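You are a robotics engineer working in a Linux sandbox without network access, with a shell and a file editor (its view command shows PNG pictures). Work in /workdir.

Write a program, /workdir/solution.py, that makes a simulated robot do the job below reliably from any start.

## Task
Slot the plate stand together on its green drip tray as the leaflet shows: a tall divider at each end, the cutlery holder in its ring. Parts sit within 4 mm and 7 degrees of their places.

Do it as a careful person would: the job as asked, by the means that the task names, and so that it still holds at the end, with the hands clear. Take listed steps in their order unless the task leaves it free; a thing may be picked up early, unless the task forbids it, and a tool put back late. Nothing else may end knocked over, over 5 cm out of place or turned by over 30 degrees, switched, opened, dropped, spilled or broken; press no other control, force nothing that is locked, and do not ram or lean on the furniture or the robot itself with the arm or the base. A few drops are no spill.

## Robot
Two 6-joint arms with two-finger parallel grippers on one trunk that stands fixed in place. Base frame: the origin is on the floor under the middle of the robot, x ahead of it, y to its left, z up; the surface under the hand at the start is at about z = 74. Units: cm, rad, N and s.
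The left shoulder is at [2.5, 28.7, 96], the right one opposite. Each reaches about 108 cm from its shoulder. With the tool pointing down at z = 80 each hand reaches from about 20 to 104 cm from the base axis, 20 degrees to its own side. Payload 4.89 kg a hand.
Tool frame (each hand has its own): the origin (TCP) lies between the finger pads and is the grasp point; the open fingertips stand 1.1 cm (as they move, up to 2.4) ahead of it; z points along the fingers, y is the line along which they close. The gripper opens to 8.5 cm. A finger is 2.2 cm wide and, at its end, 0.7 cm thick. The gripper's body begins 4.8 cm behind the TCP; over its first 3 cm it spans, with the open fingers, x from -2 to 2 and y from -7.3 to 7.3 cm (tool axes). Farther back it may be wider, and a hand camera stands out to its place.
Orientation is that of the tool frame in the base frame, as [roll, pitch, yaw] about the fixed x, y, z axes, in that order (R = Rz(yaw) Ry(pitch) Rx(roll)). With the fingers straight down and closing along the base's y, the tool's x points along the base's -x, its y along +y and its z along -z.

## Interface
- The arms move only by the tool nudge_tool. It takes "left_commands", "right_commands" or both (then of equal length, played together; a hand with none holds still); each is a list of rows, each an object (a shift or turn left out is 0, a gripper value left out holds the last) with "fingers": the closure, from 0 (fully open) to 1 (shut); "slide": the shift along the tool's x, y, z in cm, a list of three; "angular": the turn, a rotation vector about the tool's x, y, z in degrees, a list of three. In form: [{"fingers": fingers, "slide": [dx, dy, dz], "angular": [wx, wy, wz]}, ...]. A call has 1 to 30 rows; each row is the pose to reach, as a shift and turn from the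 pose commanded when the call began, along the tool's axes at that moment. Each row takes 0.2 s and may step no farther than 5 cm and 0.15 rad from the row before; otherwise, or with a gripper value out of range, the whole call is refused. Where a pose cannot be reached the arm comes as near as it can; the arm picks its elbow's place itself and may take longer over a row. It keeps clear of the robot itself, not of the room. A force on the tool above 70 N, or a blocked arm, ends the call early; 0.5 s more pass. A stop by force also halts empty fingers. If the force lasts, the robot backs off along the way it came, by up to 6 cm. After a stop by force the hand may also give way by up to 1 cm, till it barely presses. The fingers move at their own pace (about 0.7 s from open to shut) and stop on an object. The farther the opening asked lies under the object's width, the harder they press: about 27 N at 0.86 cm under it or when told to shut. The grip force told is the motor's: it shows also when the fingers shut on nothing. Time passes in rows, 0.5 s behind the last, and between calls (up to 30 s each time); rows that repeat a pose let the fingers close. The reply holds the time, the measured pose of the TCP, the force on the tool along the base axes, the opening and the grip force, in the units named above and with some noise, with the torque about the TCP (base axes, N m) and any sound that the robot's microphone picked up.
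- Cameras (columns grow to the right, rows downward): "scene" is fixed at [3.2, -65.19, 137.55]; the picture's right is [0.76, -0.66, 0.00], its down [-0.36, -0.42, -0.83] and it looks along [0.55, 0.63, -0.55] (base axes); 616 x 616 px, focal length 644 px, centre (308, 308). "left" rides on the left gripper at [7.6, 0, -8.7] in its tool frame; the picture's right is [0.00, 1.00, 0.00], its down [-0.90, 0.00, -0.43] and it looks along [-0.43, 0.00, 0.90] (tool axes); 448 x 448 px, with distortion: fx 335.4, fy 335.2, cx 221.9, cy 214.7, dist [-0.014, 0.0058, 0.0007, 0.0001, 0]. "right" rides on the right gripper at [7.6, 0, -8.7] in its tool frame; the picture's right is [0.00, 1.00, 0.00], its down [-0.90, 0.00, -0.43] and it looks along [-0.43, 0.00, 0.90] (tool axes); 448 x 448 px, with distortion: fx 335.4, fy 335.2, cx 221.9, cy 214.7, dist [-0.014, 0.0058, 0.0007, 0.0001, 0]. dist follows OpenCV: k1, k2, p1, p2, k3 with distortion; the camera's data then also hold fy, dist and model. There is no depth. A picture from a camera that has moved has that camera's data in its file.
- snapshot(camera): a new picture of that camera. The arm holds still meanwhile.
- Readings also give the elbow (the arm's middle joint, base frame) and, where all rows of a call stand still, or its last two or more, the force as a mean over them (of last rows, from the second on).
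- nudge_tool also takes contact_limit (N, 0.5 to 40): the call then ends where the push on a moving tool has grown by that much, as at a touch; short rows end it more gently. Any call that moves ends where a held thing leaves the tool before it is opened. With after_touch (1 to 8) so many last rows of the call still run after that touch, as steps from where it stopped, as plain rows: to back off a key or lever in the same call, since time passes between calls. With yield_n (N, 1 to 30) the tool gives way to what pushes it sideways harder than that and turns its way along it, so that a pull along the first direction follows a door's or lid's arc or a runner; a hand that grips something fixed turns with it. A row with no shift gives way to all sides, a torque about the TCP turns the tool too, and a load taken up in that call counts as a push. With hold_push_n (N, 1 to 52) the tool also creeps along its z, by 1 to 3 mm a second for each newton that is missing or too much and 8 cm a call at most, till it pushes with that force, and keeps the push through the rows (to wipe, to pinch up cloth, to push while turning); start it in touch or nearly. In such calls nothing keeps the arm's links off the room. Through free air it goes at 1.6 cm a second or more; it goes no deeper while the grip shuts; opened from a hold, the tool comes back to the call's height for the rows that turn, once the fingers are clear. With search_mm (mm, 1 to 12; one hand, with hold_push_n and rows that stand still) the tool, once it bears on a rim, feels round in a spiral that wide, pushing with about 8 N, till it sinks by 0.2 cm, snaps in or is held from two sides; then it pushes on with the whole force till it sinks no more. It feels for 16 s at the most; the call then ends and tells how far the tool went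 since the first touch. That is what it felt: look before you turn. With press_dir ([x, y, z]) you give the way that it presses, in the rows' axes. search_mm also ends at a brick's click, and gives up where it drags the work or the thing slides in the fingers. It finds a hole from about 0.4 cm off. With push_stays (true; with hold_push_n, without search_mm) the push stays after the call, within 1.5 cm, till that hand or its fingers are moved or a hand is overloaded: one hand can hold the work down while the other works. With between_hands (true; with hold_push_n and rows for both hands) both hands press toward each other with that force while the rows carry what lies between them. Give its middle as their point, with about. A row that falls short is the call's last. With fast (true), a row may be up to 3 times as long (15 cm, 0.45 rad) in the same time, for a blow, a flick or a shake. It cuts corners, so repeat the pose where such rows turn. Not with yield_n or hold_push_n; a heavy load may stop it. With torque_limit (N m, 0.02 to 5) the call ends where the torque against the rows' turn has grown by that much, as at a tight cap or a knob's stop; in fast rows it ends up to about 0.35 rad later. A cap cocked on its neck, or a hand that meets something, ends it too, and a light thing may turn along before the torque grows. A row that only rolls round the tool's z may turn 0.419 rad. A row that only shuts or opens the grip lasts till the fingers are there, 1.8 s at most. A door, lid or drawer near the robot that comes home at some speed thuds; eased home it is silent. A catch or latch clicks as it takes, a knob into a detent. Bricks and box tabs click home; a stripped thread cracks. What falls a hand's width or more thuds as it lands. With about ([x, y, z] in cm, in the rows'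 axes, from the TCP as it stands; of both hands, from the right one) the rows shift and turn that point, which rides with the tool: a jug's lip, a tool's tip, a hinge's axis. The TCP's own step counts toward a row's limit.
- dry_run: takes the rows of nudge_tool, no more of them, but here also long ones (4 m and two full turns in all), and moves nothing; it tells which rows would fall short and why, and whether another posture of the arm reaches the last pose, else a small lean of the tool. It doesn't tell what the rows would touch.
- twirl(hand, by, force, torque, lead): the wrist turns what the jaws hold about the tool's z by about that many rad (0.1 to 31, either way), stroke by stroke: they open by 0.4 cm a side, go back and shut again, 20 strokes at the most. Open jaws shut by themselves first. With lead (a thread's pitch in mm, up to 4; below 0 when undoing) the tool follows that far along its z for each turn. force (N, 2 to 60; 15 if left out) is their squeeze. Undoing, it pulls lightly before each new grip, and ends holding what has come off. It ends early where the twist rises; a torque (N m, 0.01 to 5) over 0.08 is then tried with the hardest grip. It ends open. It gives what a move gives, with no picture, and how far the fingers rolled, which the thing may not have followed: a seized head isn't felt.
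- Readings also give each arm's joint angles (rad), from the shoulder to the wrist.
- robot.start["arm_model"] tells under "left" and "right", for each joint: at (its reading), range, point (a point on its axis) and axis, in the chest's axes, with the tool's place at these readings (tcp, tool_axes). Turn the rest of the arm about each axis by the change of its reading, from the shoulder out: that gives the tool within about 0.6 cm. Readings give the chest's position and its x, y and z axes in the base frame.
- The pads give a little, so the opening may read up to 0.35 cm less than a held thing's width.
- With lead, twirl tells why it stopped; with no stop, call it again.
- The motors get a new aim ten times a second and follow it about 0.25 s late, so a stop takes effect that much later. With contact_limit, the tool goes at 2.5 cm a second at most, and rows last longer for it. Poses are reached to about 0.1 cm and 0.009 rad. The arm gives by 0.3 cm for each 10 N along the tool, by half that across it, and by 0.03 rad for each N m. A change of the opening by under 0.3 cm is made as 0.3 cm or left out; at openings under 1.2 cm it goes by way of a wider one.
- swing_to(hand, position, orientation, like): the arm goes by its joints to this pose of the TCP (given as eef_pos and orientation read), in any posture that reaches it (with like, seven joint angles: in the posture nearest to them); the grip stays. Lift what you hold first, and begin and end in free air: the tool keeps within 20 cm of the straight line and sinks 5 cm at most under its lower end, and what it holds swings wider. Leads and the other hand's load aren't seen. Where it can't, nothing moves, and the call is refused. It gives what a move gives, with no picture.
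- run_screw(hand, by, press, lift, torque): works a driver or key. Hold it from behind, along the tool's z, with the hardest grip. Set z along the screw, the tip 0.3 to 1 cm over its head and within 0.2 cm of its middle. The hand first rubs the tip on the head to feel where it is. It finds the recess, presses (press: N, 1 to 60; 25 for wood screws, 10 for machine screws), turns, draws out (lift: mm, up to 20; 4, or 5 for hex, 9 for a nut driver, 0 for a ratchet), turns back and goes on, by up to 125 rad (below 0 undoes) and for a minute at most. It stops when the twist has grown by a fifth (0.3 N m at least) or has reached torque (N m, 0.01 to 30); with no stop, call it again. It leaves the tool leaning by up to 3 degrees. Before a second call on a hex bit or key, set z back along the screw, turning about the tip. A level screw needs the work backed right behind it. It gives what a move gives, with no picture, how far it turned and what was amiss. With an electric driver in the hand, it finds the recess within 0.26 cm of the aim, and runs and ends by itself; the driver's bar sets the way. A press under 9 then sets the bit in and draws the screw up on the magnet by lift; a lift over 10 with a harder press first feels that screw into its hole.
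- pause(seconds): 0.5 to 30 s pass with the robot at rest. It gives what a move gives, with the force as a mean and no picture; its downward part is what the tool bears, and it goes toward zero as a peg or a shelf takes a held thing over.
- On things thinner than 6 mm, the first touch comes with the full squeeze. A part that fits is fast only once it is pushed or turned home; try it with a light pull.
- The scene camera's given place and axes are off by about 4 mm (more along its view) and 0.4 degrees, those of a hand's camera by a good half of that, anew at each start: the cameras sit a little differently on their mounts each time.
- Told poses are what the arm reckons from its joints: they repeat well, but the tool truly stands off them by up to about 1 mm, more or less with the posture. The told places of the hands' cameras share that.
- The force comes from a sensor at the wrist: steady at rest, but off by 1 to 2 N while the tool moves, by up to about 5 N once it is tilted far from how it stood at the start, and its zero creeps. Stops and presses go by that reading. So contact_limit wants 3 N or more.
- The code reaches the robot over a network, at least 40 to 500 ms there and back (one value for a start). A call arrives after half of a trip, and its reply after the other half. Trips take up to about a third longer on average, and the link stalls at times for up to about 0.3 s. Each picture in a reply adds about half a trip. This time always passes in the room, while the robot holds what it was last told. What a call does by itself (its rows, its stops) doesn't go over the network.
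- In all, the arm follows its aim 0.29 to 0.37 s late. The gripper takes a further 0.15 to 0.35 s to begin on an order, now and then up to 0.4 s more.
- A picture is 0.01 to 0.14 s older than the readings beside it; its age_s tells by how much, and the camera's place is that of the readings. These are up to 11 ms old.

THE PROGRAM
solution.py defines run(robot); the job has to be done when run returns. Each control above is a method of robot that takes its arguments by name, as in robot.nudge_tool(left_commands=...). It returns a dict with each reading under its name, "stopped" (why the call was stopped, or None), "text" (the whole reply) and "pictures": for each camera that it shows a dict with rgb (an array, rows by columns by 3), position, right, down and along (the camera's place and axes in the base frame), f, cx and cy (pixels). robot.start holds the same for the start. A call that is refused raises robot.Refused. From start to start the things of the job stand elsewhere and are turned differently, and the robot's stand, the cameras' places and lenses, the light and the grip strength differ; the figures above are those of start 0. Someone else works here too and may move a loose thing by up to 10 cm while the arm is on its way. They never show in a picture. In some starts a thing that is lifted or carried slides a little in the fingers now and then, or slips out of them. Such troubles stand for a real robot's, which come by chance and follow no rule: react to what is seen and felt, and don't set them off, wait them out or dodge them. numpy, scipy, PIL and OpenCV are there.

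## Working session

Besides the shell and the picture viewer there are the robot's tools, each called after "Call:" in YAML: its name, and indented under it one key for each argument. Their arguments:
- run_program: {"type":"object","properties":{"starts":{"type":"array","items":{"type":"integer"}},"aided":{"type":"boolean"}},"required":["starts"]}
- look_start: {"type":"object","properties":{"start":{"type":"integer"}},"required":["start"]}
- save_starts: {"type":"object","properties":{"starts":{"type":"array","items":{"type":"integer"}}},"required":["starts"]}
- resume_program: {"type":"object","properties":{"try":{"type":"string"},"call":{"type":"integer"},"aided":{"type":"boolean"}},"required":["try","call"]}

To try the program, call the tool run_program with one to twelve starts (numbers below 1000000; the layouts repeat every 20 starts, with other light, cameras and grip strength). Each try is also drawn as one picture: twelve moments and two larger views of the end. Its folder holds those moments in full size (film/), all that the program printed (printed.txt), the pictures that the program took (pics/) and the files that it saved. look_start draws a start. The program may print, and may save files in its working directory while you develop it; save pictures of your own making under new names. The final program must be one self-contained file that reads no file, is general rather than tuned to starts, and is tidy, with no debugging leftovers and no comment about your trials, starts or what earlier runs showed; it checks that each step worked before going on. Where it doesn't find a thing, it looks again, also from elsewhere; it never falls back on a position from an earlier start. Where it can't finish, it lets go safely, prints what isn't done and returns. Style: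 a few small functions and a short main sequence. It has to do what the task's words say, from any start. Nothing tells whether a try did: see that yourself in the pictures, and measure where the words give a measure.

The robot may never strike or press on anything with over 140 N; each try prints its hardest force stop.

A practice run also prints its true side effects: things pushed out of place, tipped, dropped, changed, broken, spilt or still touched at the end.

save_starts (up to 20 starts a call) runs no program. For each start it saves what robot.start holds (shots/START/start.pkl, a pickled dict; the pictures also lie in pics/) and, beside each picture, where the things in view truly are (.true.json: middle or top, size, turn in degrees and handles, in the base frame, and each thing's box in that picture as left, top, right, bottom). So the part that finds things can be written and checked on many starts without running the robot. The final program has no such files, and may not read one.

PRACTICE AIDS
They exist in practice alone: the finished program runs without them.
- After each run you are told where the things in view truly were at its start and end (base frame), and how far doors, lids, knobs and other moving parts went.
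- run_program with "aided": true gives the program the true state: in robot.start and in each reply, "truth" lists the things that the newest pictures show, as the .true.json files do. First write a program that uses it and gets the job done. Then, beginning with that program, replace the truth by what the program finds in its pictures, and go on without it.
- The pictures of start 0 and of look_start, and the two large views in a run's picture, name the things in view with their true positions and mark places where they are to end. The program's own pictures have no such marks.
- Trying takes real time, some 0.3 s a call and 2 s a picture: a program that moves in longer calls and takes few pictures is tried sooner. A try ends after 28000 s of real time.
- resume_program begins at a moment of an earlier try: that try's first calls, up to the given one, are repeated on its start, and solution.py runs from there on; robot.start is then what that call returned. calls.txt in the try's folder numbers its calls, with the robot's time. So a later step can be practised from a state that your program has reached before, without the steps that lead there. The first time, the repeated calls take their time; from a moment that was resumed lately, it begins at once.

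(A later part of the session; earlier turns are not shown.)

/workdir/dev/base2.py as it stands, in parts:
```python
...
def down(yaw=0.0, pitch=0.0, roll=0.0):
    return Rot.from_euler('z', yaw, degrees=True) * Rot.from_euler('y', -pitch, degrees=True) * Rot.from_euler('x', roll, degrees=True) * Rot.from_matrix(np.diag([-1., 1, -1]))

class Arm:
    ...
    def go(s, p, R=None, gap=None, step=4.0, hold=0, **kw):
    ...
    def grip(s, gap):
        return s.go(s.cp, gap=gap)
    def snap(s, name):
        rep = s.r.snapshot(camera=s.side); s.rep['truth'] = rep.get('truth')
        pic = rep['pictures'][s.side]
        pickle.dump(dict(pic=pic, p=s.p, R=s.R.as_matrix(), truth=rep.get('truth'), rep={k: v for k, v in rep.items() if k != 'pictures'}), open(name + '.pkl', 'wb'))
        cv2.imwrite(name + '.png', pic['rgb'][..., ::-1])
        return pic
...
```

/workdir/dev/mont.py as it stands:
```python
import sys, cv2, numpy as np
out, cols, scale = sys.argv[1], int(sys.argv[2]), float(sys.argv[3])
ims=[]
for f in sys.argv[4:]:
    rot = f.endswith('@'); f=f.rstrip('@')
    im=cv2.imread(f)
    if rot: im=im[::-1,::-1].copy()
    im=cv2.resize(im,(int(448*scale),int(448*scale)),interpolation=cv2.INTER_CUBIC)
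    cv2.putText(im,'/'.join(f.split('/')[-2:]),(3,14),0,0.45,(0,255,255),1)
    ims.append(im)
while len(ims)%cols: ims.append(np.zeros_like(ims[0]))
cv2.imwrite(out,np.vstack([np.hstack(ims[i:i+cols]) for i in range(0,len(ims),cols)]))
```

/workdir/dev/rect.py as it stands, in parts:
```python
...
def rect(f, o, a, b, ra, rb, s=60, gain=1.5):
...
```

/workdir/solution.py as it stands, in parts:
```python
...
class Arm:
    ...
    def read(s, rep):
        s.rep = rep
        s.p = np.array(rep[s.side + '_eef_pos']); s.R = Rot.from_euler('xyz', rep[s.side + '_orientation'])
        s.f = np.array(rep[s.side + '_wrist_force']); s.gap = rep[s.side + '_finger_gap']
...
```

```bash
cd /workdir; tail -25 runs/008_start26/printed.txt | cut -c1-330; ls runs/008_start26 runs/008_start26/film; tail -16 runs/008_start26/calls.txt | cut -c1-250; cat shots/6/pics/000_scene.true.json | python -c "
import json,sys
d=json.load(sys.stdin)
print(type(d))
for t in (d if isinstance(d,list) else d.get('things',d)): print(t)
" | cut -c1-300
```

```text
    carried low divider [58.8, 11.1, 93.1] rel [ 0.  -0.  -2.3] yaw -90.0 tilt 0 [89.3, 96.8] gap 0.8 t 185.5
    lowered low divider [58.9, 11.1, 85.0] rel [ 0.1 -0.  -2.4] yaw -90.0 tilt 0 [81.3, 88.8] gap 0.8 t 187.1
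left go [58.7 11.1 81.4] at [58.76 11.07 82.46] f [-0.9 -0.5  0.6] gap 0.8 41.1 stopped in row 12 (left hand): the force on the tool changed by as muc t 191.5 []
    in low divider [58.8, 11.1, 80.1] rel [ 0.   0.  -2.4] yaw -90.0 tilt 0 [76.4, 83.9] gap 0.8 t 191.5
    end low divider [58.8, 11.1, 80.1] rel [  0.   -0.1 -15.3] yaw -90.0 tilt 0 [76.4, 83.9] gap 1.55 t 195.3
== low5
    pre low divider [56.8, 39.0, 78.9] rel [  0.   -0.1 -12.9] yaw -90.0 tilt 0 [75.2, 82.7] gap 1.55 t 197.9
    grip low divider [56.8, 39.0, 78.9] rel [ 0.1 -0.  -3.1] yaw -90.0 tilt 0 [75.2, 82.7] gap 0.8 t 202.4
    lifted low divider [56.8, 39.0, 93.0] rel [ 0.1 -0.1 -3. ] yaw -90.0 tilt 0 [89.2, 96.7] gap 0.8 t 204.2
    carried low divider [58.8, 14.2, 93.0] rel [ 0.  -0.1 -3. ] yaw -90.0 tilt 0 [89.2, 96.7] gap 0.8 t 207.4
    lowered low divider [58.9, 14.1, 85.0] rel [ 0.1 -0.1 -3.1] yaw -90.0 tilt 0 [81.3, 88.8] gap 0.8 t 209.8
    in low divider [58.8, 14.1, 83.2] rel [ 0.1 -0.  -3.1] yaw -90.0 tilt 0 [79.5, 87.0] gap 0.8 t 212.8
    end low divider [58.8, 14.1, 80.1] rel [  0.   -0.1 -16. ] yaw -90.0 tilt 0 [76.4, 83.9] gap 1.55 t 216.0
    cup cutlery holder [42.1, -27.7, 79.9] rel [ -0.5  -3.6 -24.3] yaw 38.0 tilt 0 [75.2, 84.7] gap 1.6 t 221.0
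== cup
    pre cutlery holder [46.5, -26.9, 79.9] rel [  4.5   0.8 -12.2] yaw 38.0 tilt 0 [75.2, 84.7] gap 8.47 t 225.2
   MOVED
right go [ 46.5 -26.9  82.6] at [ 47.03 -26.89  84.13] f [ 0.2 -0.1  0.9] gap 4.88 0.1 stopped in row 1 (right hand): the force on the tool passed its limit  t 230.2 ['stops so far: 1, the hardest at 99 N']
    grip cutlery holder [47.8, -26.5, 80.0] rel [ 0.8  0.4 -4.1] yaw 34.0 tilt 1 [75.2, 84.8] gap 4.88 t 230.2
    lifted cutlery holder [47.6, -26.8, 79.9] rel [ 1.1  0.2 -8.7] yaw 42.0 tilt 0 [75.2, 84.7] gap 8.07 t 231.6
    carried cutlery holder [47.6, -26.8, 79.9] rel [-11.2 -16.4  -8.7] yaw 42.0 tilt 0 [75.2, 84.7] gap 8.07 t 234.6
    lowered cutlery holder [47.6, -26.8, 79.9] rel [-11.2 -16.5  -8.7] yaw 42.0 tilt 0 [75.2, 84.7] gap 8.07 t 236.8
right go [70.   6.2 82.6] at [70.07  5.83 87.91] f [-0.7 -1.3  0.2] gap 8.07 0.4 stopped in row 4 (right hand): the force on the tool changed by as muc t 240.5 ['stops so far: 1, the hardest at 99 N']
    in cutlery holder [53.6, -17.0, 79.9] rel [-16.5 -22.8  -8. ] yaw 45.0 tilt 0 [75.2, 84.7] gap 8.07 t 240.5
    end cutlery holder [53.6, -17.0, 79.9] rel [-5.1 -6.8 -8.7] yaw 45.0 tilt 0 [75.2, 84.7] gap 7.55 t 243.8
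runs/008_start26:
calls.txt
cup.pkl
cup.png
film
film.png
pics
printed.txt
solution.py

runs/008_start26/film:
00_0s.png
01_20s.png
02_40s.png
03_57s.png
04_75s.png
05_92s.png
06_104s.png
07_124s.png
08_150s.png
09_177s.png
10_210s.png
11_244s.png
112 214.4 s nudge_tool
113 216.0 s nudge_tool
114 218.8 s nudge_tool
115 221.0 s nudge_tool
116 221.4 s snapshot
117 225.2 s nudge_tool
118 226.6 s nudge_tool
119 228.4 s nudge_tool
120 230.2 s nudge_tool
121 231.6 s nudge_tool
122 234.6 s nudge_tool
123 236.8 s nudge_tool
124 238.8 s nudge_tool
125 240.5 s nudge_tool
126 241.9 s nudge_tool
127 243.8 s nudge_tool
<class 'dict'>
{'name': 'slotted rail', 'centre': [45.3, 3.0, 77.4], 'size': [24.6, 1.0, 4.4], 'yaw': -90.0, 'tilt': 0, 'foot_top_z': [75.2, 79.6], 'box': [247, 331, 395, 371]}
{'name': 'slotted rail', 'centre': [40.8, 3.0, 77.4], 'size': [24.6, 1.0, 4.4], 'yaw': -90.0, 'tilt': 0, 'foot_top_z': [75.2, 79.6], 'box': [240, 357, 390, 397]}
{'name': 'low divider', 'centre': [56.8, 39.0, 78.9], 'size': [0.8, 15.0, 7.5], 'yaw': -90.0, 'tilt': 0, 'foot_top_z': [75.2, 82.7], 'box': [109, 196, 146, 288]}
{'name': 'low divider', 'centre': [56.8, 36.0, 78.9], 'size': [0.8, 15.0, 7.5], 'yaw': -90.0, 'tilt': 0, 'foot_top_z': [75.2, 82.7], 'box': [127, 200, 163, 291]}
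{'name': 'low divider', 'centre': [56.8, 33.0, 78.9], 'size': [0.8, 15.0, 7.5], 'yaw': -90.0, 'tilt': 0, 'foot_top_z': [75.2, 82.7], 'box': [145, 203, 179, 295]}
{'name': 'low divider', 'centre': [56.8, 30.0, 78.9], 'size': [0.8, 15.0, 7.5], 'yaw': -90.0, 'tilt': 0, 'foot_top_z': [75.2, 82.7], 'box': [163, 207, 196, 298]}
{'name': 'low divider', 'centre': [56.8, 27.0, 78.9], 'size': [0.8, 15.0, 7.5], 'yaw': -90.0, 'tilt': 0, 'foot_top_z': [75.2, 82.7], 'box': [180, 210, 212, 302]}
{'name': 'low divider', 'centre': [56.8, 24.0, 78.9], 'size': [0.8, 15.0, 7.5], 'yaw': -90.0, 'tilt': 0, 'foot_top_z': [75.2, 82.7], 'box': [198, 214, 228, 305]}
{'name': 'tall divider', 'centre': [60.8, -19.5, 80.9], 'size': [0.8, 15.0, 11.5], 'yaw': -90.0, 'tilt': 0, 'foot_top_z': [75.2, 86.7], 'box': [456, 235, 491, 335]}
{'name': 'tall divider', 'centre': [60.8, -24.0, 80.9], 'size': [0.8, 15.0, 11.5], 'yaw': -90.0, 'tilt': 0, 'foot_top_z': [75.2, 86.7], 'box': [483, 241, 519, 341]}
{'name': 'cutlery holder', 'centre': [42.1, -27.7, 79.9], 'size': [5.8, 5.8, 9.5], 'yaw': 38.0, 'tilt': 0, 'foot_top_z': [75.2, 84.7], 'box': [479, 387, 535, 428]}
{'name': 'plate stand leaflet', 'centre': [89.4, 21.6, 87.3], 'size': [42.0, 19.3, 26.5], 'yaw': -78.0, 'tilt': 0, 'foot_top_z': [74.0, 100.5], 'box': [125, 0, 401, 153]}
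{'name': 'drip tray', 'centre': [58.8, 3.0, 76.1], 'size': [35.0, 17.5, 1.8], 'yaw': -90.0, 'tilt': 0, 'foot_top_z': [75.2, 77.0], 'box': [227, 210, 444, 345]}
{'name': 'plate stand board', 'centre': [54.8, 3.0, 75.9], 'size': [76.0, 34.0, 3.8], 'yaw': -90.0, 'tilt': 0, 'foot_top_z': [74.0, 77.8], 'box': [93, 169, 561, 445]}
```

View /workdir/start0/pics/000_scene.png

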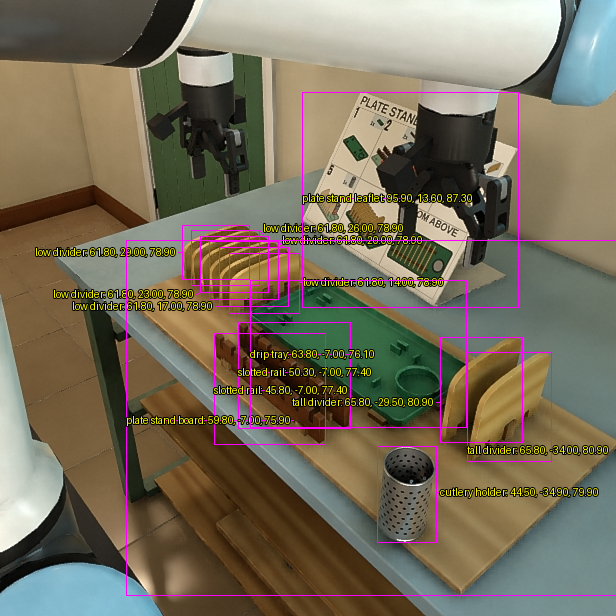

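```bash
cd /workdir; cat dev/base2.py > solution.py; cat >> solution.py <<'EOF'

def run(robot):
    A = Arm(robot, 'right'); A.verbose = True
    def show(tag):
        A.snap(tag)
        for t in A.rep['truth']:
            if t['name'] == 'cutlery holder': print(tag, t['centre'], t['yaw'], t['tilt'])
    show('a')
    A.go([46.5, -26.9, 92], down(90)); show('b')
    A.go([46.5, -26.9, 87], step=3); show('c')
    A.go([46.5, -26.9, 82.6], step=3); show('d')
    A.grip(0); show('e')
EOF
```

```text
(no output)
```

Call:
resume_program:
  try: "008_start26"
  call: 117
  aided: true

```text
start 26: the program ran to its end; ended at 235 s after 9 calls; force stops 1, the hardest at 97 N; side effects: pr cup is still touched; picture: runs/009_start26/film.png
truly, at the start (base frame, cm): slotted rail middle [45.3, 3.0, 77.4], turned -90.0 degrees; slotted rail middle [40.8, 3.0, 77.4], turned -90.0 degrees; low divider middle [56.8, 39.0, 78.9], turned -90.0 degrees; low divider middle [56.8, 36.0, 78.9], turned -90.0 degrees; low divider middle [56.8, 33.0, 78.9], turned -90.0 degrees; low divider middle [56.8, 30.0, 78.9], turned -90.0 degrees; low divider middle [56.8, 27.0, 78.9], turned -90.0 degrees; low divider middle [56.8, 24.0, 78.9], turned -90.0 degrees; tall divider middle [60.8, -19.5, 80.9], turned -90.0 degrees; tall divider middle [60.8, -24.0, 80.9], turned -90.0 degrees; cutlery holder middle [42.1, -27.7, 79.9], turned 38.0 degrees; drip tray middle [58.8, 3.0, 76.1], turned -90.0 degrees; plate stand board middle [54.8, 3.0, 75.9], turned -90.0 degrees; plate stand leaflet middle [89.4, 21.6, 87.3], turned -78.0 degrees
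truly, at the end (base frame, cm): slotted rail middle [63.3, 6.6, 77.8], turned -90.0 degrees; slotted rail middle [54.3, 6.6, 77.8], turned -90.0 degrees; low divider middle [58.8, 14.1, 80.1], turned -90.0 degrees; low divider middle [58.8, 11.1, 80.1], turned -90.0 degrees; low divider middle [58.8, 8.1, 80.1], turned -90.0 degrees; low divider middle [58.8, 5.1, 80.1], turned -90.0 degrees; low divider middle [58.8, 2.0, 80.1], turned -90.0 degrees; low divider middle [58.8, -0.9, 80.1], turned -90.0 degrees; tall divider middle [58.8, 17.1, 82.1], turned -90.0 degrees; tall divider middle [58.8, -3.9, 82.1], turned -90.0 degrees; cutlery holder middle [49.2, -26.6, 80.4], turned 29.0 degrees; plate stand board middle [54.8, 3.0, 75.9], turned -90.0 degrees; drip tray middle [58.8, 3.0, 76.1], turned -90.0 degrees
a [48.3, -26.5, 79.9] 39.0 0
right go [ 46.5 -26.9  92. ] at [ 46.57 -26.92  91.98] f [-0.5 -0.1  0.1] gap 8.47 0.1  t 227.3 []
b [48.3, -26.5, 79.9] 39.0 0
right go [ 46.5 -26.9  87. ] at [ 46.55 -26.97  86.94] f [ 0.2 -0.1  1. ] gap 8.47 0.0  t 229.3 []
c [48.3, -26.5, 79.9] 39.0 0
right go [ 46.5 -26.9  82.6] at [ 47.64 -26.93  84.93] f [15.4 -0.6 54.7] gap 8.53 0.0  t 231.3 []
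d [48.3, -26.5, 79.9] 39.0 0
right go [ 46.5 -26.9  82.6] at [ 47.17 -26.89  84.11] f [ 0.8 -0.3 -0.1] gap 4.65 0.2 stopped in row 1 (right hand): the force on the tool passed its limit  t 233.8 ['stops so far: 1, the hardest at 97 N']
e [49.1, -26.7, 80.4] 32.0 11
```

```bash
cd /workdir; python dev/mont.py m0.png 3 1.2 runs/003_start0/tray0.png runs/003_start0/trayL.png runs/003_start0/low0.png runs/003_start0/tall0.png runs/003_start0/cup0.png runs/003_start0/rail0.png; python - <<'EOF'
import json,glob
for n in range(20):
    d=json.load(open(f'shots/{n}/pics/000_scene.true.json'))
    ts=[v for v in d.values() if isinstance(v,list)][0]
    g=lambda nm:[t for t in ts if t['name']==nm]
    import pickle
    s=pickle.load(open(f'shots/{n}/start.pkl','rb'))
    print(n,[t['centre'][:2] for t in g('drip tray')],[t['centre'][:2] for t in g('cutlery holder')],[(t['centre'][:2],t['yaw']) for t in g('plate stand leaflet')],s['left_eef_pos'],s['right_eef_pos'])
EOF
```

```text
0 [[63.8, -7.0]] [[44.5, -34.9]] [([95.9, 13.6], -96.0)] [53.86, 15.46, 99.31] [56.18, -26.19, 104.73]
1 [[73.8, 3.0]] [[63.1, -19.7]] [] [58.74, 32.98, 102.65] [55.01, -10.82, 101.54]
2 [[78.8, -17.0]] [[62.6, -40.5]] [] [54.19, 14.26, 104.52] [55.66, -38.23, 104.7]
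3 [[68.8, -7.0]] [[50.2, -36.7]] [([100.8, 16.1], -104.0)] [71.1, 30.63, 101.15] [51.22, -22.77, 108.99]
4 [[63.8, -12.0]] [[53.7, -46.7]] [] [55.77, 21.72, 109.65] [67.52, -35.79, 100.75]
5 [[68.8, -7.0]] [[51.9, -38.0]] [] [66.54, 31.32, 107.42] [61.86, -31.4, 109.08]
6 [[58.8, 3.0]] [[42.1, -27.7]] [([89.4, 21.6], -78.0)] [71.61, 35.82, 99.3] [64.38, -21.48, 107.22]
7 [[68.8, -17.0]] [[52.9, -44.9]] [] [55.59, 7.0, 102.09] [54.95, -40.47, 106.64]
8 [[68.8, -17.0]] [[48.6, -48.2]] [] [55.46, 7.94, 106.39] [69.66, -39.61, 101.88]
9 [[63.8, -12.0]] [[47.4, -34.9]] [([94.7, 12.8], -89.0)] [54.4, 13.65, 101.71] [50.55, -31.4, 99.58]
10 [[63.8, -17.0]] [[44.3, -47.4]] [([95.0, 2.3], -102.0)] [59.92, 12.35, 104.85] [48.55, -39.48, 108.26]
11 [[78.8, -12.0]] [[63.9, -44.2]] [] [53.23, 17.59, 107.69] [55.8, -25.34, 108.84]
12 [[63.8, -12.0]] [[53.3, -39.3]] [] [53.38, 17.11, 106.81] [51.04, -23.14, 108.44]
13 [[73.8, 3.0]] [[57.5, -24.3]] [([100.5, 31.5], -86.0)] [62.14, 31.16, 106.01] [67.35, -16.56, 100.14]
14 [[63.8, -7.0]] [[48.0, -31.6]] [([97.4, 13.6], -104.0)] [58.46, 29.77, 99.68] [55.87, -31.25, 99.46]
15 [[68.8, -2.0]] [[51.5, -31.1]] [] [54.82, 23.54, 100.86] [53.74, -15.97, 107.19]
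16 [[73.8, -12.0]] [[54.4, -39.5]] [] [52.07, 20.77, 102.96] [63.61, -32.71, 100.43]
17 [[68.8, -17.0]] [[57.7, -39.9]] [] [55.3, 9.25, 106.4] [52.73, -39.56, 100.65]
18 [[78.8, -12.0]] [[65.4, -40.2]] [] [40.02, 58.73, 99.44] [60.65, -26.86, 103.17]
19 [[73.8, -2.0]] [[54.1, -24.3]] [] [57.85, 26.95, 100.63] [62.49, -23.17, 107.19]
```

View /workdir/m0.png

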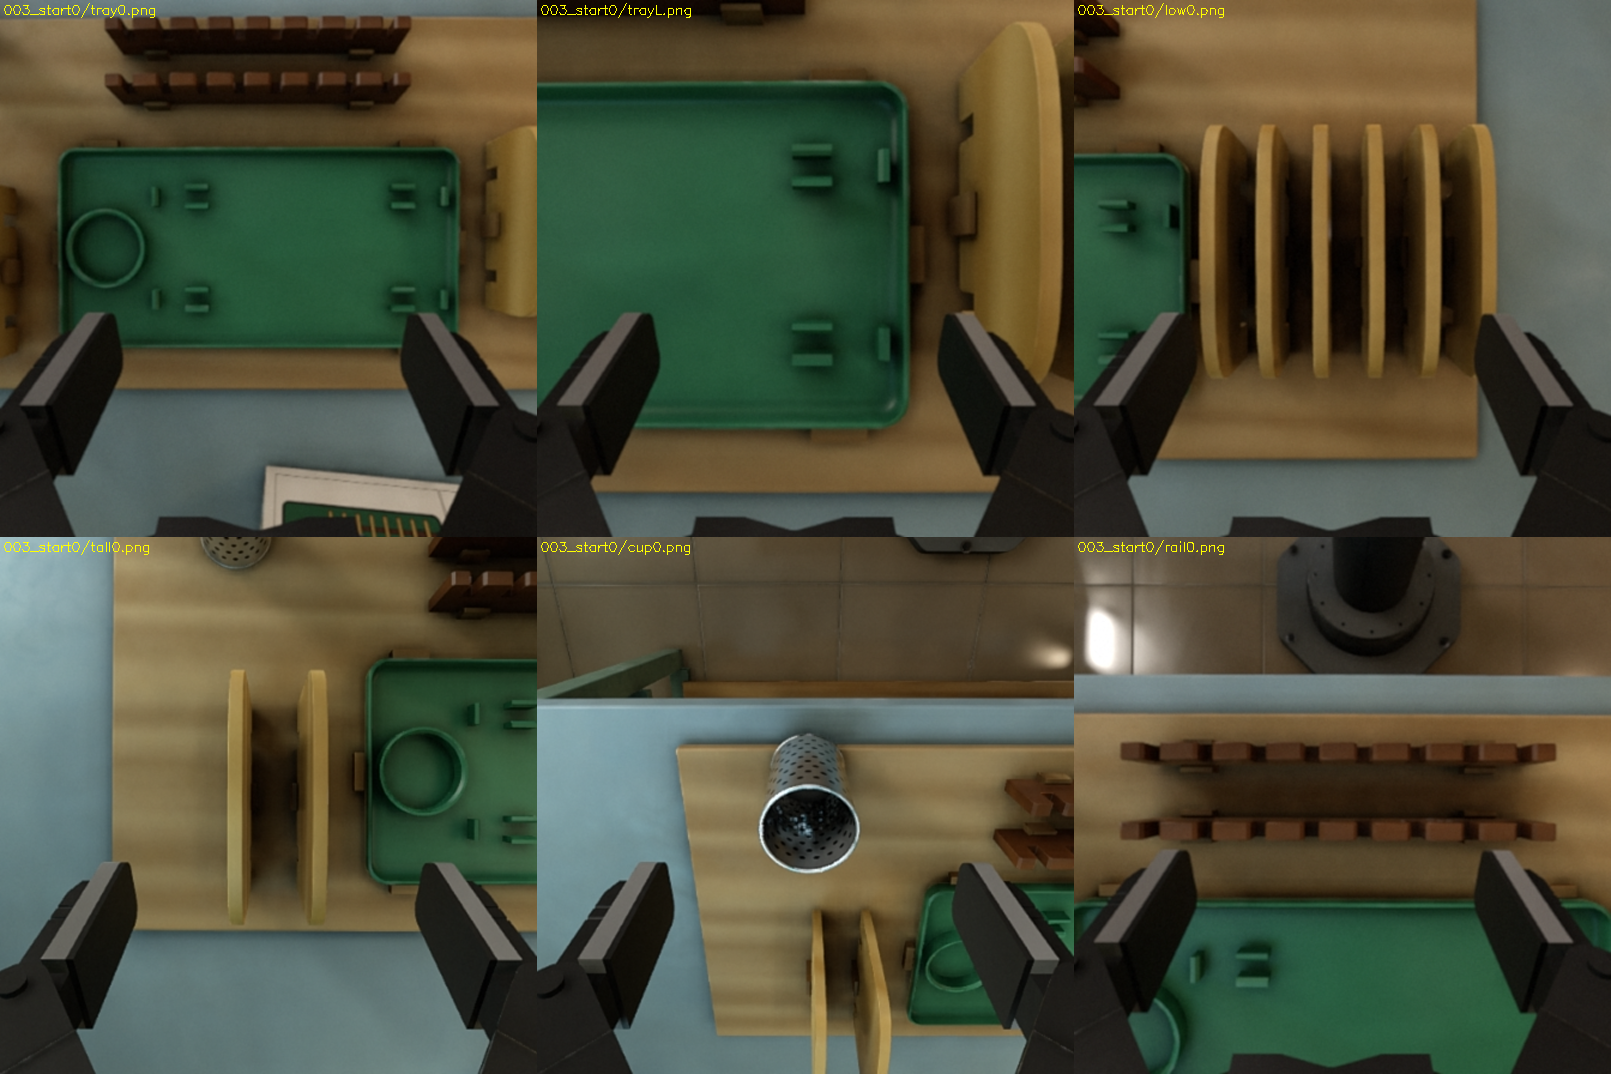

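```bash
cd /workdir; ls runs/004_start0; sed -n '/^def run/,$p' runs/004_start0/solution.py; python - <<'EOF'
import pickle
s=pickle.load(open('shots/0/start.pkl','rb'))
print(s.keys()); print(s['arm_model']['left']); print({k:(v if k!='rgb' else 0) for k,v in s['pictures']['left'].items()})
EOF
```

```text
calls.txt
film
film.png
own0.pkl
own0.png
own75.pkl
own75.png
own90.pkl
own90.png
pics
printed.txt
side0.pkl
side0.png
side75.pkl
side75.png
side90.pkl
side90.png
solution.py
x.pkl
x.png
def run(robot):
    L, R = Arm(robot, 'left'), Arm(robot, 'right')
    R.go([50, -45, 108])
    # tracking test with own commanded pose
    cp, cR = L.p.copy(), L.R
    def cmd(p, Rn, hold=0, step=4.0):
        nonlocal cp, cR
        d = cR.inv().apply(np.array(p) - cp); w = (cR.inv() * Rn).as_rotvec()
        n = int(max(1, np.ceil(np.linalg.norm(d) / step), np.ceil(np.linalg.norm(w) / 0.13)))
        rows = [dict(slide=(d * min(k, n) / n).tolist(), angular=np.degrees(w * min(k, n) / n).tolist()) for k in range(1, n + 1 + hold)]
        L.read(robot.nudge_tool(left_commands=rows)); cp, cR = np.array(p, float), Rn
        print('cmd', p, 'err', np.round(L.p - cp, 2), np.round(np.degrees((L.R * cR.inv()).as_rotvec()), 2), L.f, L.rep['t'])
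    for p, Rn in [([60, 20, 95], down()), ([60, 0, 95], down()), ([60, 0, 88], down()), ([60.1, 0, 88], down()), ([60.2, 0, 88], down()), ([60.2, 0.1, 88], down()), ([60.2, 0.0, 88], down()), ([60.2, 0.0, 88], down(0.3)), ([60.2, 0.0, 88], down(0.6)),([60.2, 0.0, 88], down(0)), ([70, 20, 95], down(90)), ([60, 20, 95], down(0))]:
        cmd(p, Rn); cmd(p, Rn, 2)
    print(robot.dry_run(left_commands=[dict(slide=[0, -30, 0]), dict(slide=[-50, -60, 0])]))
    L.go([62, 10, 100], down(90))
    R.look('x', [62, 10, 103], 26, 90, 88)
    for c in [0, 0.3, 0.5, 0.6, 0.7, 0.75, 0.8, 0.85, 0.9, 1.0]:
        L.read(robot.nudge_tool(left_commands=[dict(fingers=c)]))
        print(c, L.gap, L.rep['left_gripper_force'], L.rep['t'])
        if c in (0, 0.75, 0.9):
            R.snap('side%d' % (c * 100)); L.snap('own%d' % (c * 100))
dict_keys(['stopped', 'text', 't', 'left_eef_pos', 'left_orientation', 'left_wrist_force', 'left_moment', 'left_finger_gap', 'left_gripper_force', 'left_joint angles', 'left_elbow', 'right_eef_pos', 'right_orientation', 'right_wrist_force', 'right_moment', 'right_finger_gap', 'right_gripper_force', 'right_joint angles', 'right_elbow', 'chest position', 'chest axes', 'pictures', 'arm_model'])
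{'at': [0.25918, 0.15725, 0.0, 1.79158, 1.94849, 1.5708, 0.25883], 'range': [[-2.96706, 2.96706], [-1.65806, 1.95477], [0.0, 0.0], [0.03491, 2.86234], [-1.15192, 4.76475], [-2.96706, 2.96706], [-3.05433, 3.05433]], 'point': [[6.0, 42.0, 0.0], [2.46, 28.66, 0.0], [2.46, 28.66, 0.0], [12.25, 39.62, 41.98], [47.47, 30.28, 27.51], [44.21, 18.01, 27.51], [53.88, 15.45, 17.5]], 'axis': [[0.0, 0.0, -1.0], [0.2562, 0.9666, 0.0], [0.0, 0.0, 0.0], [0.2562, 0.9666, 0.0], [-0.2562, -0.9666, 0.0], [0.9666, -0.2562, -0.0004], [0.0004, -0.0001, 1.0]], 'slides': [False, False, False, False, False, False, False], 'tcp': [53.87, 15.45, 3.3], 'tool_axes': [[-1.0, 0.0003, 0.0004], [0.0003, 1.0, 0.0001], [-0.0004, 0.0001, -1.0]]}
{'position': array([ 46.27,  15.35, 108.01]), 'right': array([ 1.e-04,  1.e+00, -2.e-04]), 'down': array([ 9.024e-01, -1.000e-04,  4.309e-01]), 'along': array([ 4.309e-01, -1.000e-04, -9.024e-01]), 'f': 335.4, 'cx': 221.9, 'cy': 214.7, 'fy': 335.2, 'dist': array([-0.014 ,  0.0058,  0.0007,  0.0001,  0.    ]), 'model': 'radial', 'age_s': 0.022, 'rgb': 0}
```

```bash
cd /workdir; cat > /tmp/a.py <<'EOF'
import sys; sys.path.insert(0,'dev')
from rect import *
d='runs/004_start0/'
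# left tool at (62,10,100) yaw 90: tool y = base -x ; near side faces at y=10-1.1
ims=[rect(d+n+'.pkl',[62,10-1.3,100],[1,0,0],[0,0,1],(-9,9),(-4,18),32,2.5) for n in ('side0','side75','side90')]
cv2.imwrite('m0.png',np.hstack(ims))
EOF
python /tmp/a.py; python dev/mont.py m1.png 3 1.1 runs/004_start0/own0.png runs/004_start0/own75.png runs/004_start0/own90.png runs/006_start0/rail0h.png runs/006_start0/tall0h.png runs/006_start0/low2h.png
```

```text
(no output)
```

View /workdir/m0.png

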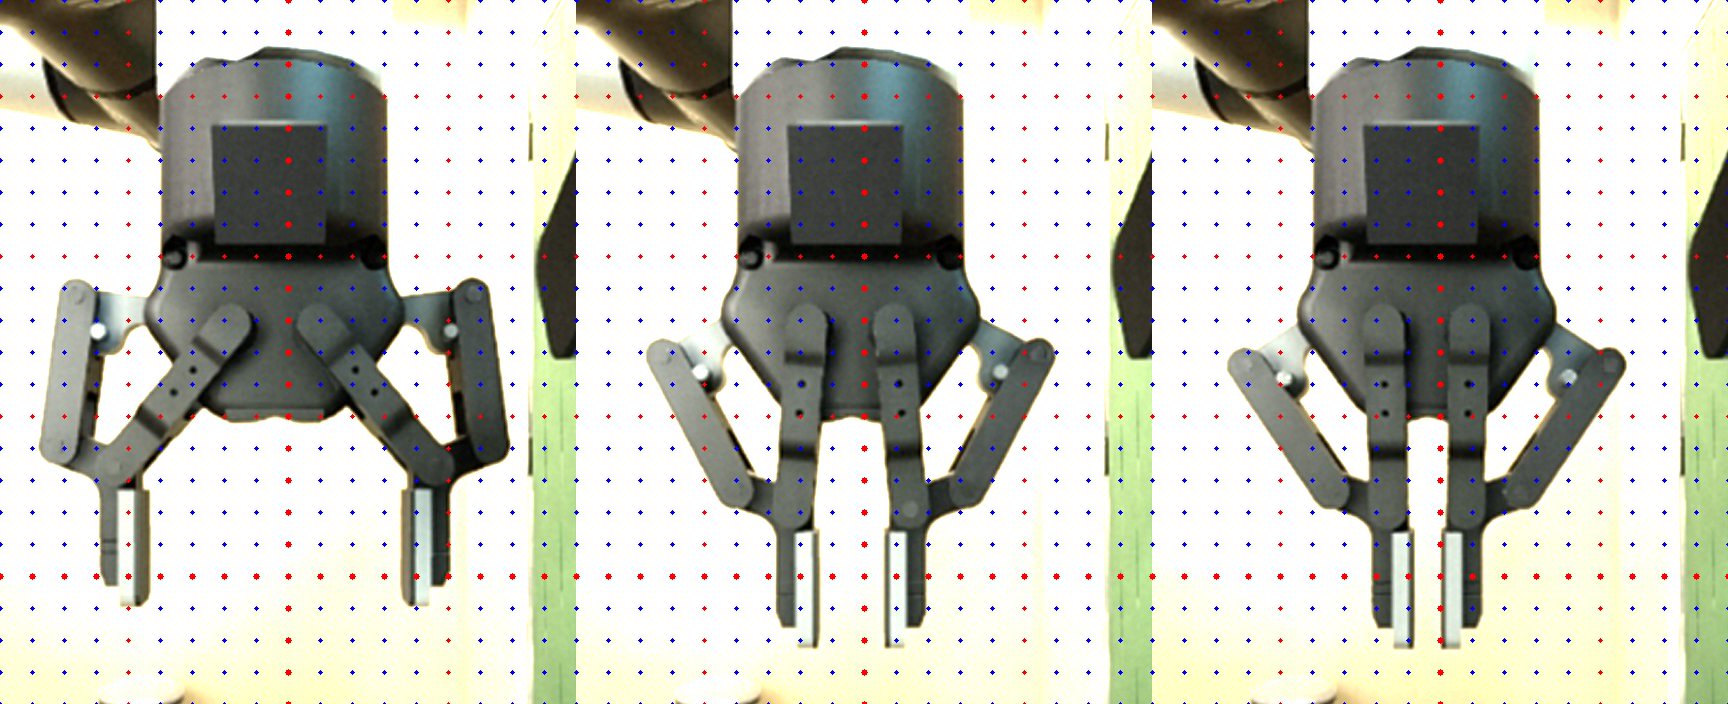

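View /workdir/m1.png

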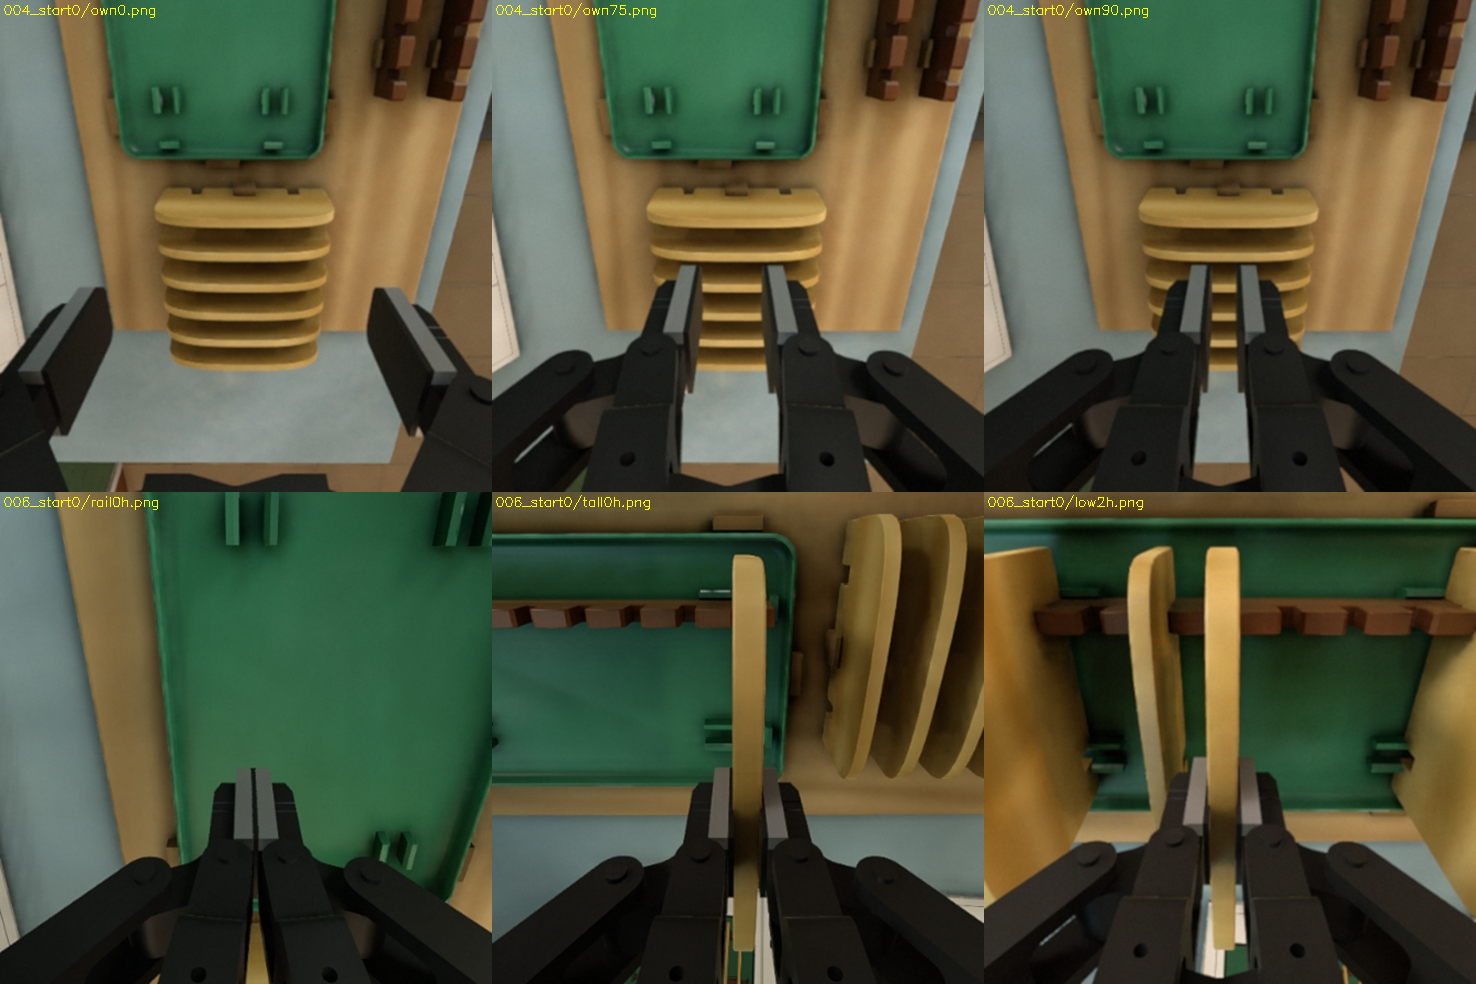

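```bash
mkdir -p /workdir/src; cd /workdir; cat > src/a_geometry.py <<'EOF'
"""Slots the plate stand together on its drip tray: rails, tall dividers, low dividers, cutlery holder.

Lengths are in cm, angles in degrees, poses are 4 x 4 matrices. Everything is reckoned in the tray's
frame: the origin lies under the tray's middle, x points to its ring and z up. Parts are found by
fitting their outlines to the edges in the hand cameras' pictures.
"""
from functools import lru_cache
from itertools import product

import cv2
import numpy as np
from numpy.linalg import inv, norm
from scipy.spatial import cKDTree
from scipy.spatial.transform import Rotation

# ---------------------------------------------------------------- geometry


def pose(shift=(0, 0, 0), turn=(0, 0, 0)):
    matrix = np.eye(4)
    matrix[:3, :3] = Rotation.from_rotvec(turn, degrees=True).as_matrix()
    matrix[:3, 3] = shift
    return matrix


def turn_of(matrix):
    return Rotation.from_matrix(matrix[:3, :3]).as_rotvec(degrees=True)


def apply(matrix, points):
    return points @ matrix[..., :3, :3].swapaxes(-1, -2) + matrix[..., None, :3, 3]


def unit(vectors):
    return vectors / (norm(vectors, axis=-1, keepdims=True) + 1e-9)


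def box(x, y, length, width):
    return np.array([[-1, -1], [1, -1], [1, 1], [-1, 1]]) * [length / 2, width / 2] + [x, y]


def circle(x, y, radius, start=0, stop=350):
    angles = np.radians(np.arange(start, stop + 1, 10))
    return np.c_[x + radius * np.cos(angles), y + radius * np.sin(angles)]


def rounded_box(length, width, radius):
    corners = box(0, 0, length - 2 * radius, width - 2 * radius)
    return np.vstack([circle(*corner, radius, 180 + 90 * i, 270 + 90 * i) for i, corner in enumerate(corners)])


def samples(outline, spacing):
    """Evenly spread points on a closed outline, and its direction at each."""
    ring = np.vstack([outline, outline[:1]])
    steps = np.diff(ring, axis=0)
    run = np.r_[0, np.cumsum(norm(steps, axis=1))]
    at = np.arange(spacing / 2, run[-1], spacing)
    side = np.searchsorted(run, at) - 1
    directions = unit(steps[side])
    return ring[side] + directions * (at - run[side])[:, None], directions


class Shape:
    """Flat outlines in x and y, pulled out along z from bottom to top."""
    CELL = 0.04

    def __init__(self, outlines, bottom, top, spacing=0.4, radius=None):
        corners = np.vstack(outlines)
        self.low, self.high = np.r_[corners.min(0), bottom], np.r_[corners.max(0), top]
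        self.middle, self.radius = (self.low + self.high) / 2, radius
        self.origin = self.low[:2] - 1
        inside = np.zeros(((self.high[:2] + 1 - self.origin) / self.CELL).astype(int)[::-1], np.uint8)
        cv2.fillPoly(inside, [np.round((o - self.origin) / self.CELL).astype(np.int32) for o in outlines], 1)
        outer, inner = (cv2.distanceTransform(mask, cv2.DIST_L2, 5) for mask in (1 - inside, inside))
        self.field = (outer - np.maximum(inner - 1, 0)).T * self.CELL
        points, directions = map(np.vstack, zip(*(samples(outline, spacing) for outline in outlines)))
        layers = [np.c_[points, np.full(len(points), z)] for z in np.linspace(bottom, top, 2 + int((top - bottom) / spacing))]
        self.skin, self.rims = np.vstack(layers), np.vstack([layers[-1], layers[0]])
        self.tangents = np.tile(np.c_[directions, np.zeros(len(points))], (2, 1))

    def distance(self, points):
        """Signed distance of points from the shape."""
        cells = (points[..., :2] - self.origin) / self.CELL
        near = np.clip(cells, 0, np.array(self.field.shape) - 1)
        flat = self.field[tuple(np.moveaxis(np.round(near).astype(int), -1, 0))] + norm(cells - near, axis=-1) * self.CELL
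        deep = np.abs(points[..., 2] - self.middle[2]) - (self.high[2] - self.middle[2])
        return np.minimum(np.maximum(flat, deep), 0) + np.hypot(np.maximum(flat, 0), np.maximum(deep, 0))

    def hides(self, points, eye, margin):
        """Which points are hidden from the eye by the shape, grown by the margin."""
        rays = eye - points + 1e-9
        ends = (self.low - margin - points) / rays, (self.high + margin - points) / rays
        first, last = np.minimum(*ends).max(1).clip(min=0), np.maximum(*ends).min(1).clip(max=1)
        hit = first < last
        along = np.linspace(first[hit], last[hit], 16)[..., None]
        hit[hit] = (self.distance(points[hit] + along * rays[hit]) < margin + 0.01).any(0)
        return hit

    def edges(self, eye):
        """Points and directions of the edges; a round shape adds its two flanks as the eye sees them."""
        if not self.radius:
            return self.rims, self.tangents
        spread = np.arccos(self.radius / max(norm(eye[:2]), self.radius))
        heights = np.arange(self.low[2] + 0.3, self.high[2], 0.4)
        flanks = np.array([[self.radius * np.cos(a), self.radius * np.sin(a), z]
                           for a in np.arctan2(eye[1], eye[0]) + np.array([-spread, spread]) for z in heights])
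        return np.vstack([self.rims, flanks]), np.vstack([self.tangents, np.tile([0, 0, 1], (len(flanks), 1))])


def clearance(points, solids):
    """Distance of each point from the nearest of the (shape, pose) solids."""
    return np.min([shape.distance(apply(inv(place), points)) for shape, place in solids], axis=0)


EOF
cat > src/b_kit.py <<'EOF'
# ---------------------------------------------------------------- the kit and the hands


def divider(height):
    angles = np.radians(np.arange(0, 91, 5))
    shoulder = np.c_[7.5 * np.cos(angles) ** 0.6, height - 3.5 + 3.5 * np.sin(angles) ** 0.6]
    half = np.vstack([[[3.95, 0], [3.95, 1.8], [5.05, 1.8], [5.05, 0], [7.5, 0]], shoulder])
    return Shape([np.vstack([half, half[-2::-1] * [-1, 1]])], -0.4, 0.4)


def rail():
    slot = np.array([[0.65, 4.4], [0.45, 4.2], [0.45, 2.6], [-0.45, 2.6], [-0.45, 4.2], [-0.65, 4.4]])
    slots = [slot + [x, 0] for x in np.arange(10.5, -11, -3)]
    return Shape([np.vstack([[[-12.3, 4.4], [-12.3, 0], [12.3, 0], [12.3, 4.4]], *slots])], -0.5, 0.5)


def standing(x, y, z, heading):
    return pose([x, y, z], [0, 0, heading]) @ pose(turn=[90, 0, 0])


RAIL, TALL, LOW = rail(), divider(11.5), divider(7.5)
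HOLDER = Shape([circle(0, 0, 2.9)], 0, 9.5, radius=2.9)
HERE = np.eye(4)
EOF
cat > src/c_vision.py <<'EOF'
# ---------------------------------------------------------------- seeing


class View:
    """One picture: its edge strengths and the pose of the camera that took it."""

    def __init__(self, picture, hands=()):
        self.picture, self.hands = picture, list(hands)
        self.pose = np.eye(4)
        self.pose[:3] = np.c_[picture['right'], picture['down'], picture['along'], picture['position']]
        image = cv2.GaussianBlur(picture['rgb'].astype(np.float32), (0, 0), 0.7)
        level = cv2.GaussianBlur(image.mean(2), (0, 0), 4)[..., None] + 25
        dx, dy = (cv2.Scharr(image, -1, *order) / 32 / level for order in ((1, 0), (0, 1)))
        self.tensor = np.dstack([(dx * dx).sum(2), (dx * dy).sum(2), (dy * dy).sum(2)])

    def pixels(self, points):
        """Pixels of points that are given in the camera's frame."""
        k1, k2, p1, p2, k3 = self.picture['dist']
        x, y = np.moveaxis((points[..., :2] / points[..., 2:].clip(min=0.5)).clip(-2, 2), -1, 0)
        r = x * x + y * y
        gain = 1 + r * (k1 + r * (k2 + r * k3))
        x, y = x * gain + 2 * p1 * x * y + p2 * (r + 2 * x * x), y * gain + 2 * p2 * x * y + p1 * (r + 2 * y * y)
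        return np.stack([self.picture['cx'] + self.picture['f'] * x, self.picture['cy'] + self.picture['fy'] * y], -1)

    def strength(self, pixels, normals):
        """How strong an edge with the given normals is at the pixels (points by offsets)."""
        xx, xy, yy = np.moveaxis(cv2.remap(self.tensor, pixels.astype(np.float32), None, cv2.INTER_CUBIC), -1, 0)
        a, b = normals[:, :1], normals[:, 1:]
        across = a * a * xx + 2 * a * b * xy + b * b * yy
        return np.sqrt(np.maximum(across - 2 * (xx + yy - across), 0))

    def visible(self, points, solids):
        pixels = self.pixels(apply(inv(self.pose), points))
        seen = ((pixels > 4) & (pixels < np.array(self.tensor.shape[1::-1]) - 5)).all(1)
        for margin, group in ((-0.04, solids), (0.15, self.hands)):
            for shape, place in group:
                into = inv(place)
                seen[seen] = ~shape.hides(apply(into, points[seen]), (into @ self.pose)[:3, 3], margin)
        return seen

    def edges(self, solids, others):
        """The visible edge points of the solids, and their directions."""
        found = []
        for shape, place in solids:
            points, tangents = shape.edges((inv(place) @ self.pose)[:3, 3])
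            found.append(np.c_[apply(place, points), tangents @ place[:3, :3].T])
        found = np.vstack(found)
        found = found[self.visible(found[:, :3], [*solids, *others])]
        return found[:, :3], found[:, 3:]

    def match(self, into_camera, points, tangents, reach):
        """For each edge point: its pixel, its normal, the way to the best edge near it, and a weight."""
        local = apply(into_camera, points)
        pixels = self.pixels(local)
        along = self.pixels(local + 0.01 * tangents @ into_camera[:3, :3].T) - pixels
        normals = unit(along) @ [[0, 1], [-1, 0]]
        offsets = np.arange(-2.5 * reach - 0.5, 2.5 * reach + 0.6, 0.5)
        profile = self.strength(pixels[:, None] + offsets[:, None] * normals[:, None], normals)
        left, middle, right = profile[:, :-2], profile[:, 1:-1], profile[:, 2:]
        worth = (middle > left) * (middle >= right) * middle ** 2 / (middle ** 2 + FAINT ** 2)
        best = np.arange(len(points)), (worth * np.exp(-0.5 * (offsets[1:-1] / reach) ** 2)).argmax(1)
        way = offsets[1:-1][best[1]] + 0.25 * (right - left)[best] / np.maximum((2 * middle - left - right)[best], 1e-6)
        size = np.minimum(norm(along, axis=1) * local[:, 2] / self.picture['f'] * 100, 1)
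        return pixels, normals, way.clip(-3 * reach, 3 * reach), worth[best], size


FAINT = 0.025


def fit(views, edges, into_camera, spread, reaches):
    """The parameters of into_camera(view, parameters) that lay each view's edges on those of its picture."""
    values = np.zeros(len(spread))
    for reach in reaches:
        normal = np.diag(1 / np.square(spread))
        pull = -normal @ values
        for view, (points, tangents) in zip(views, edges):
            if len(points):
                pixels, normals, way, worth, size = view.match(into_camera(view, values), points, tangents, reach)
                moved = [view.pixels(apply(into_camera(view, values + step), points)) for step in np.eye(len(values)) * 1e-3]
                slopes = ((np.array(moved) - pixels) * normals).sum(2) * 1e3
                weights = worth * size / (reach ** 2 + way ** 2)
                normal = normal + slopes * weights @ slopes.T
                pull = pull + slopes @ (weights * way)
        values = values + np.linalg.solve(normal, pull)
    return values


def support(views, edges):
    """The share of the edges that the pictures bear out, and how many edge points were in sight."""
    total = count = 0
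    for view, (points, tangents) in zip(views, edges):
        if len(points):
            _, _, way, worth, size = view.match(inv(view.pose), points, tangents, 1)
            total, count = total + (size * worth * np.exp(-0.5 * way ** 2)).sum(), count + size.sum()
    return total / max(count, 1), count


EOF
cat > dev/lib.py <<'EOF'
import glob, pickle, sys, os
for f in sorted(glob.glob('/workdir/src/*.py')):
    exec(compile(open(f).read(), f, 'exec'), globals())

def overlay(view, edges, scale=3, gain=1.4, color=(0,0,255), im=None):
    if im is None:
        im = cv2.resize(np.clip(view.picture['rgb'][..., ::-1]*gain,0,255).astype(np.uint8), None, fx=scale, fy=scale, interpolation=cv2.INTER_CUBIC)
    px = view.pixels(apply(inv(view.pose), edges))
    for p in px:
        cv2.circle(im, tuple(np.round(((p + 0.5) * scale - 0.5)*16).astype(int).tolist()), 14, color, -1, cv2.LINE_AA, 4)
    return im
def grid(ims, cols):
    ims=list(ims)
    while len(ims) % cols: ims.append(np.zeros_like(ims[0]))
    return np.vstack([np.hstack(ims[i:i+cols]) for i in range(0, len(ims), cols)])
EOF
cat > /tmp/a.py <<'EOF'
import sys; sys.path.insert(0,'dev')
from lib import *
d='runs/003_start0/'
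names='tray0 trayL trayR trayL2 trayR2 rail0 rail1 low0 low1 tall0 tall1 cup0'.split()
site=pose([63.8,-7,75.2],[0,0,-90])
for n in names:
    r=pickle.load(open(d+n+'.pkl','rb')); v=View(r['pic']); p=inv(site)@v.pose
    print(n, p[:3,3].round(1), p[:3,2].round(2), r['p'])
EOF
python /tmp/a.py; sed -n '/^def run/,$p' runs/003_start0/solution.py
```

```text
tray0 [-0.6 -0.  36.6] [ 0.    0.02 -1.  ] [ 67.12  -6.42 100.78]
trayL [-11.9  -0.1  21.7] [ 0. -0. -1.] [66.81  5.05 85.79]
trayR [ 6.9 -0.1 21.7] [ 0.  0. -1.] [ 66.8  -13.83  85.83]
trayL2 [-11.  -11.4  20.7] [ 0.    0.5  -0.87] [60.65  4.06 87.83]
trayR2 [  8.1 -11.6  20.6] [ 0.    0.5  -0.86] [ 60.49 -15.02  87.68]
rail0 [  0.1 -15.8  26.8] [ 0.  0. -1.] [51.09 -7.04 90.93]
rail1 [  0.1 -39.3  19.8] [-0.    0.77 -0.64] [35.03 -6.94 90.25]
low0 [-27.8  -2.   28.8] [ 0.  0. -1.] [64.98 20.89 92.92]
low1 [-57.2  -2.   18.7] [ 0.82  0.   -0.57] [61.83 39.37 90.1 ]
tall0 [24.9  1.8 32.5] [ 0.  0. -1.] [ 68.85 -32.01  96.72]
tall1 [49.   1.9 20.2] [-0.82 -0.   -0.57] [ 65.79 -45.23  91.69]
cup0 [ 27.8 -30.9  29. ] [ 0.    0.43 -0.9 ] [ 40.61 -34.9   95.62]
def run(robot):
    L, R = Arm(robot, 'left'), Arm(robot, 'right')
    print(robot.start.keys())
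    print(robot.start.get('truth'))
    R.go([50, -45, 108])
    L.look('leaf0', [94, 13.6, 87.3], 36, -6, 55)
    print(L.rep['text'])
    print(L.rep.keys())
    L.look('leaf1', [95, 24, 91], 22, -6, 58)
    L.look('leaf2', [93, 3, 91], 22, -6, 58)
    L.look('leaf3', [89, 3, 81], 22, -6, 55)
    L.look('leaf4', [91, 18, 81], 22, -6, 55)
    L.look('tray0', [63.8, -7, 76], 36, 0, 0)
    L.look('trayL', [63.8, 5, 76], 21, 0, 0)
    L.look('trayR', [63.8, -16, 76], 21, 0, 0)
    L.look('trayL2', [63.8, 4, 76], 23, 0, 30)
    L.look('trayR2', [63.8, -15, 76], 23, 0, 30)
    L.look('rail0', [48, -7, 77], 25, 0, 0)
    L.look('rail1', [46, -7, 77], 28, 0, 50)
    L.look('low0', [61.8, 21, 80], 24, 0, 0)
    L.look('low1', [61.8, 29, 79], 26, -90, 55)
    L.go([55, 35, 105], down())
    R.look('tall0', [65.8, -32, 84], 24, 0, 0)
    R.look('tall1', [65.8, -34, 80], 27, 90, 55)
    R.look('cup0', [44.5, -34.9, 80], 27, 0, 25)
```

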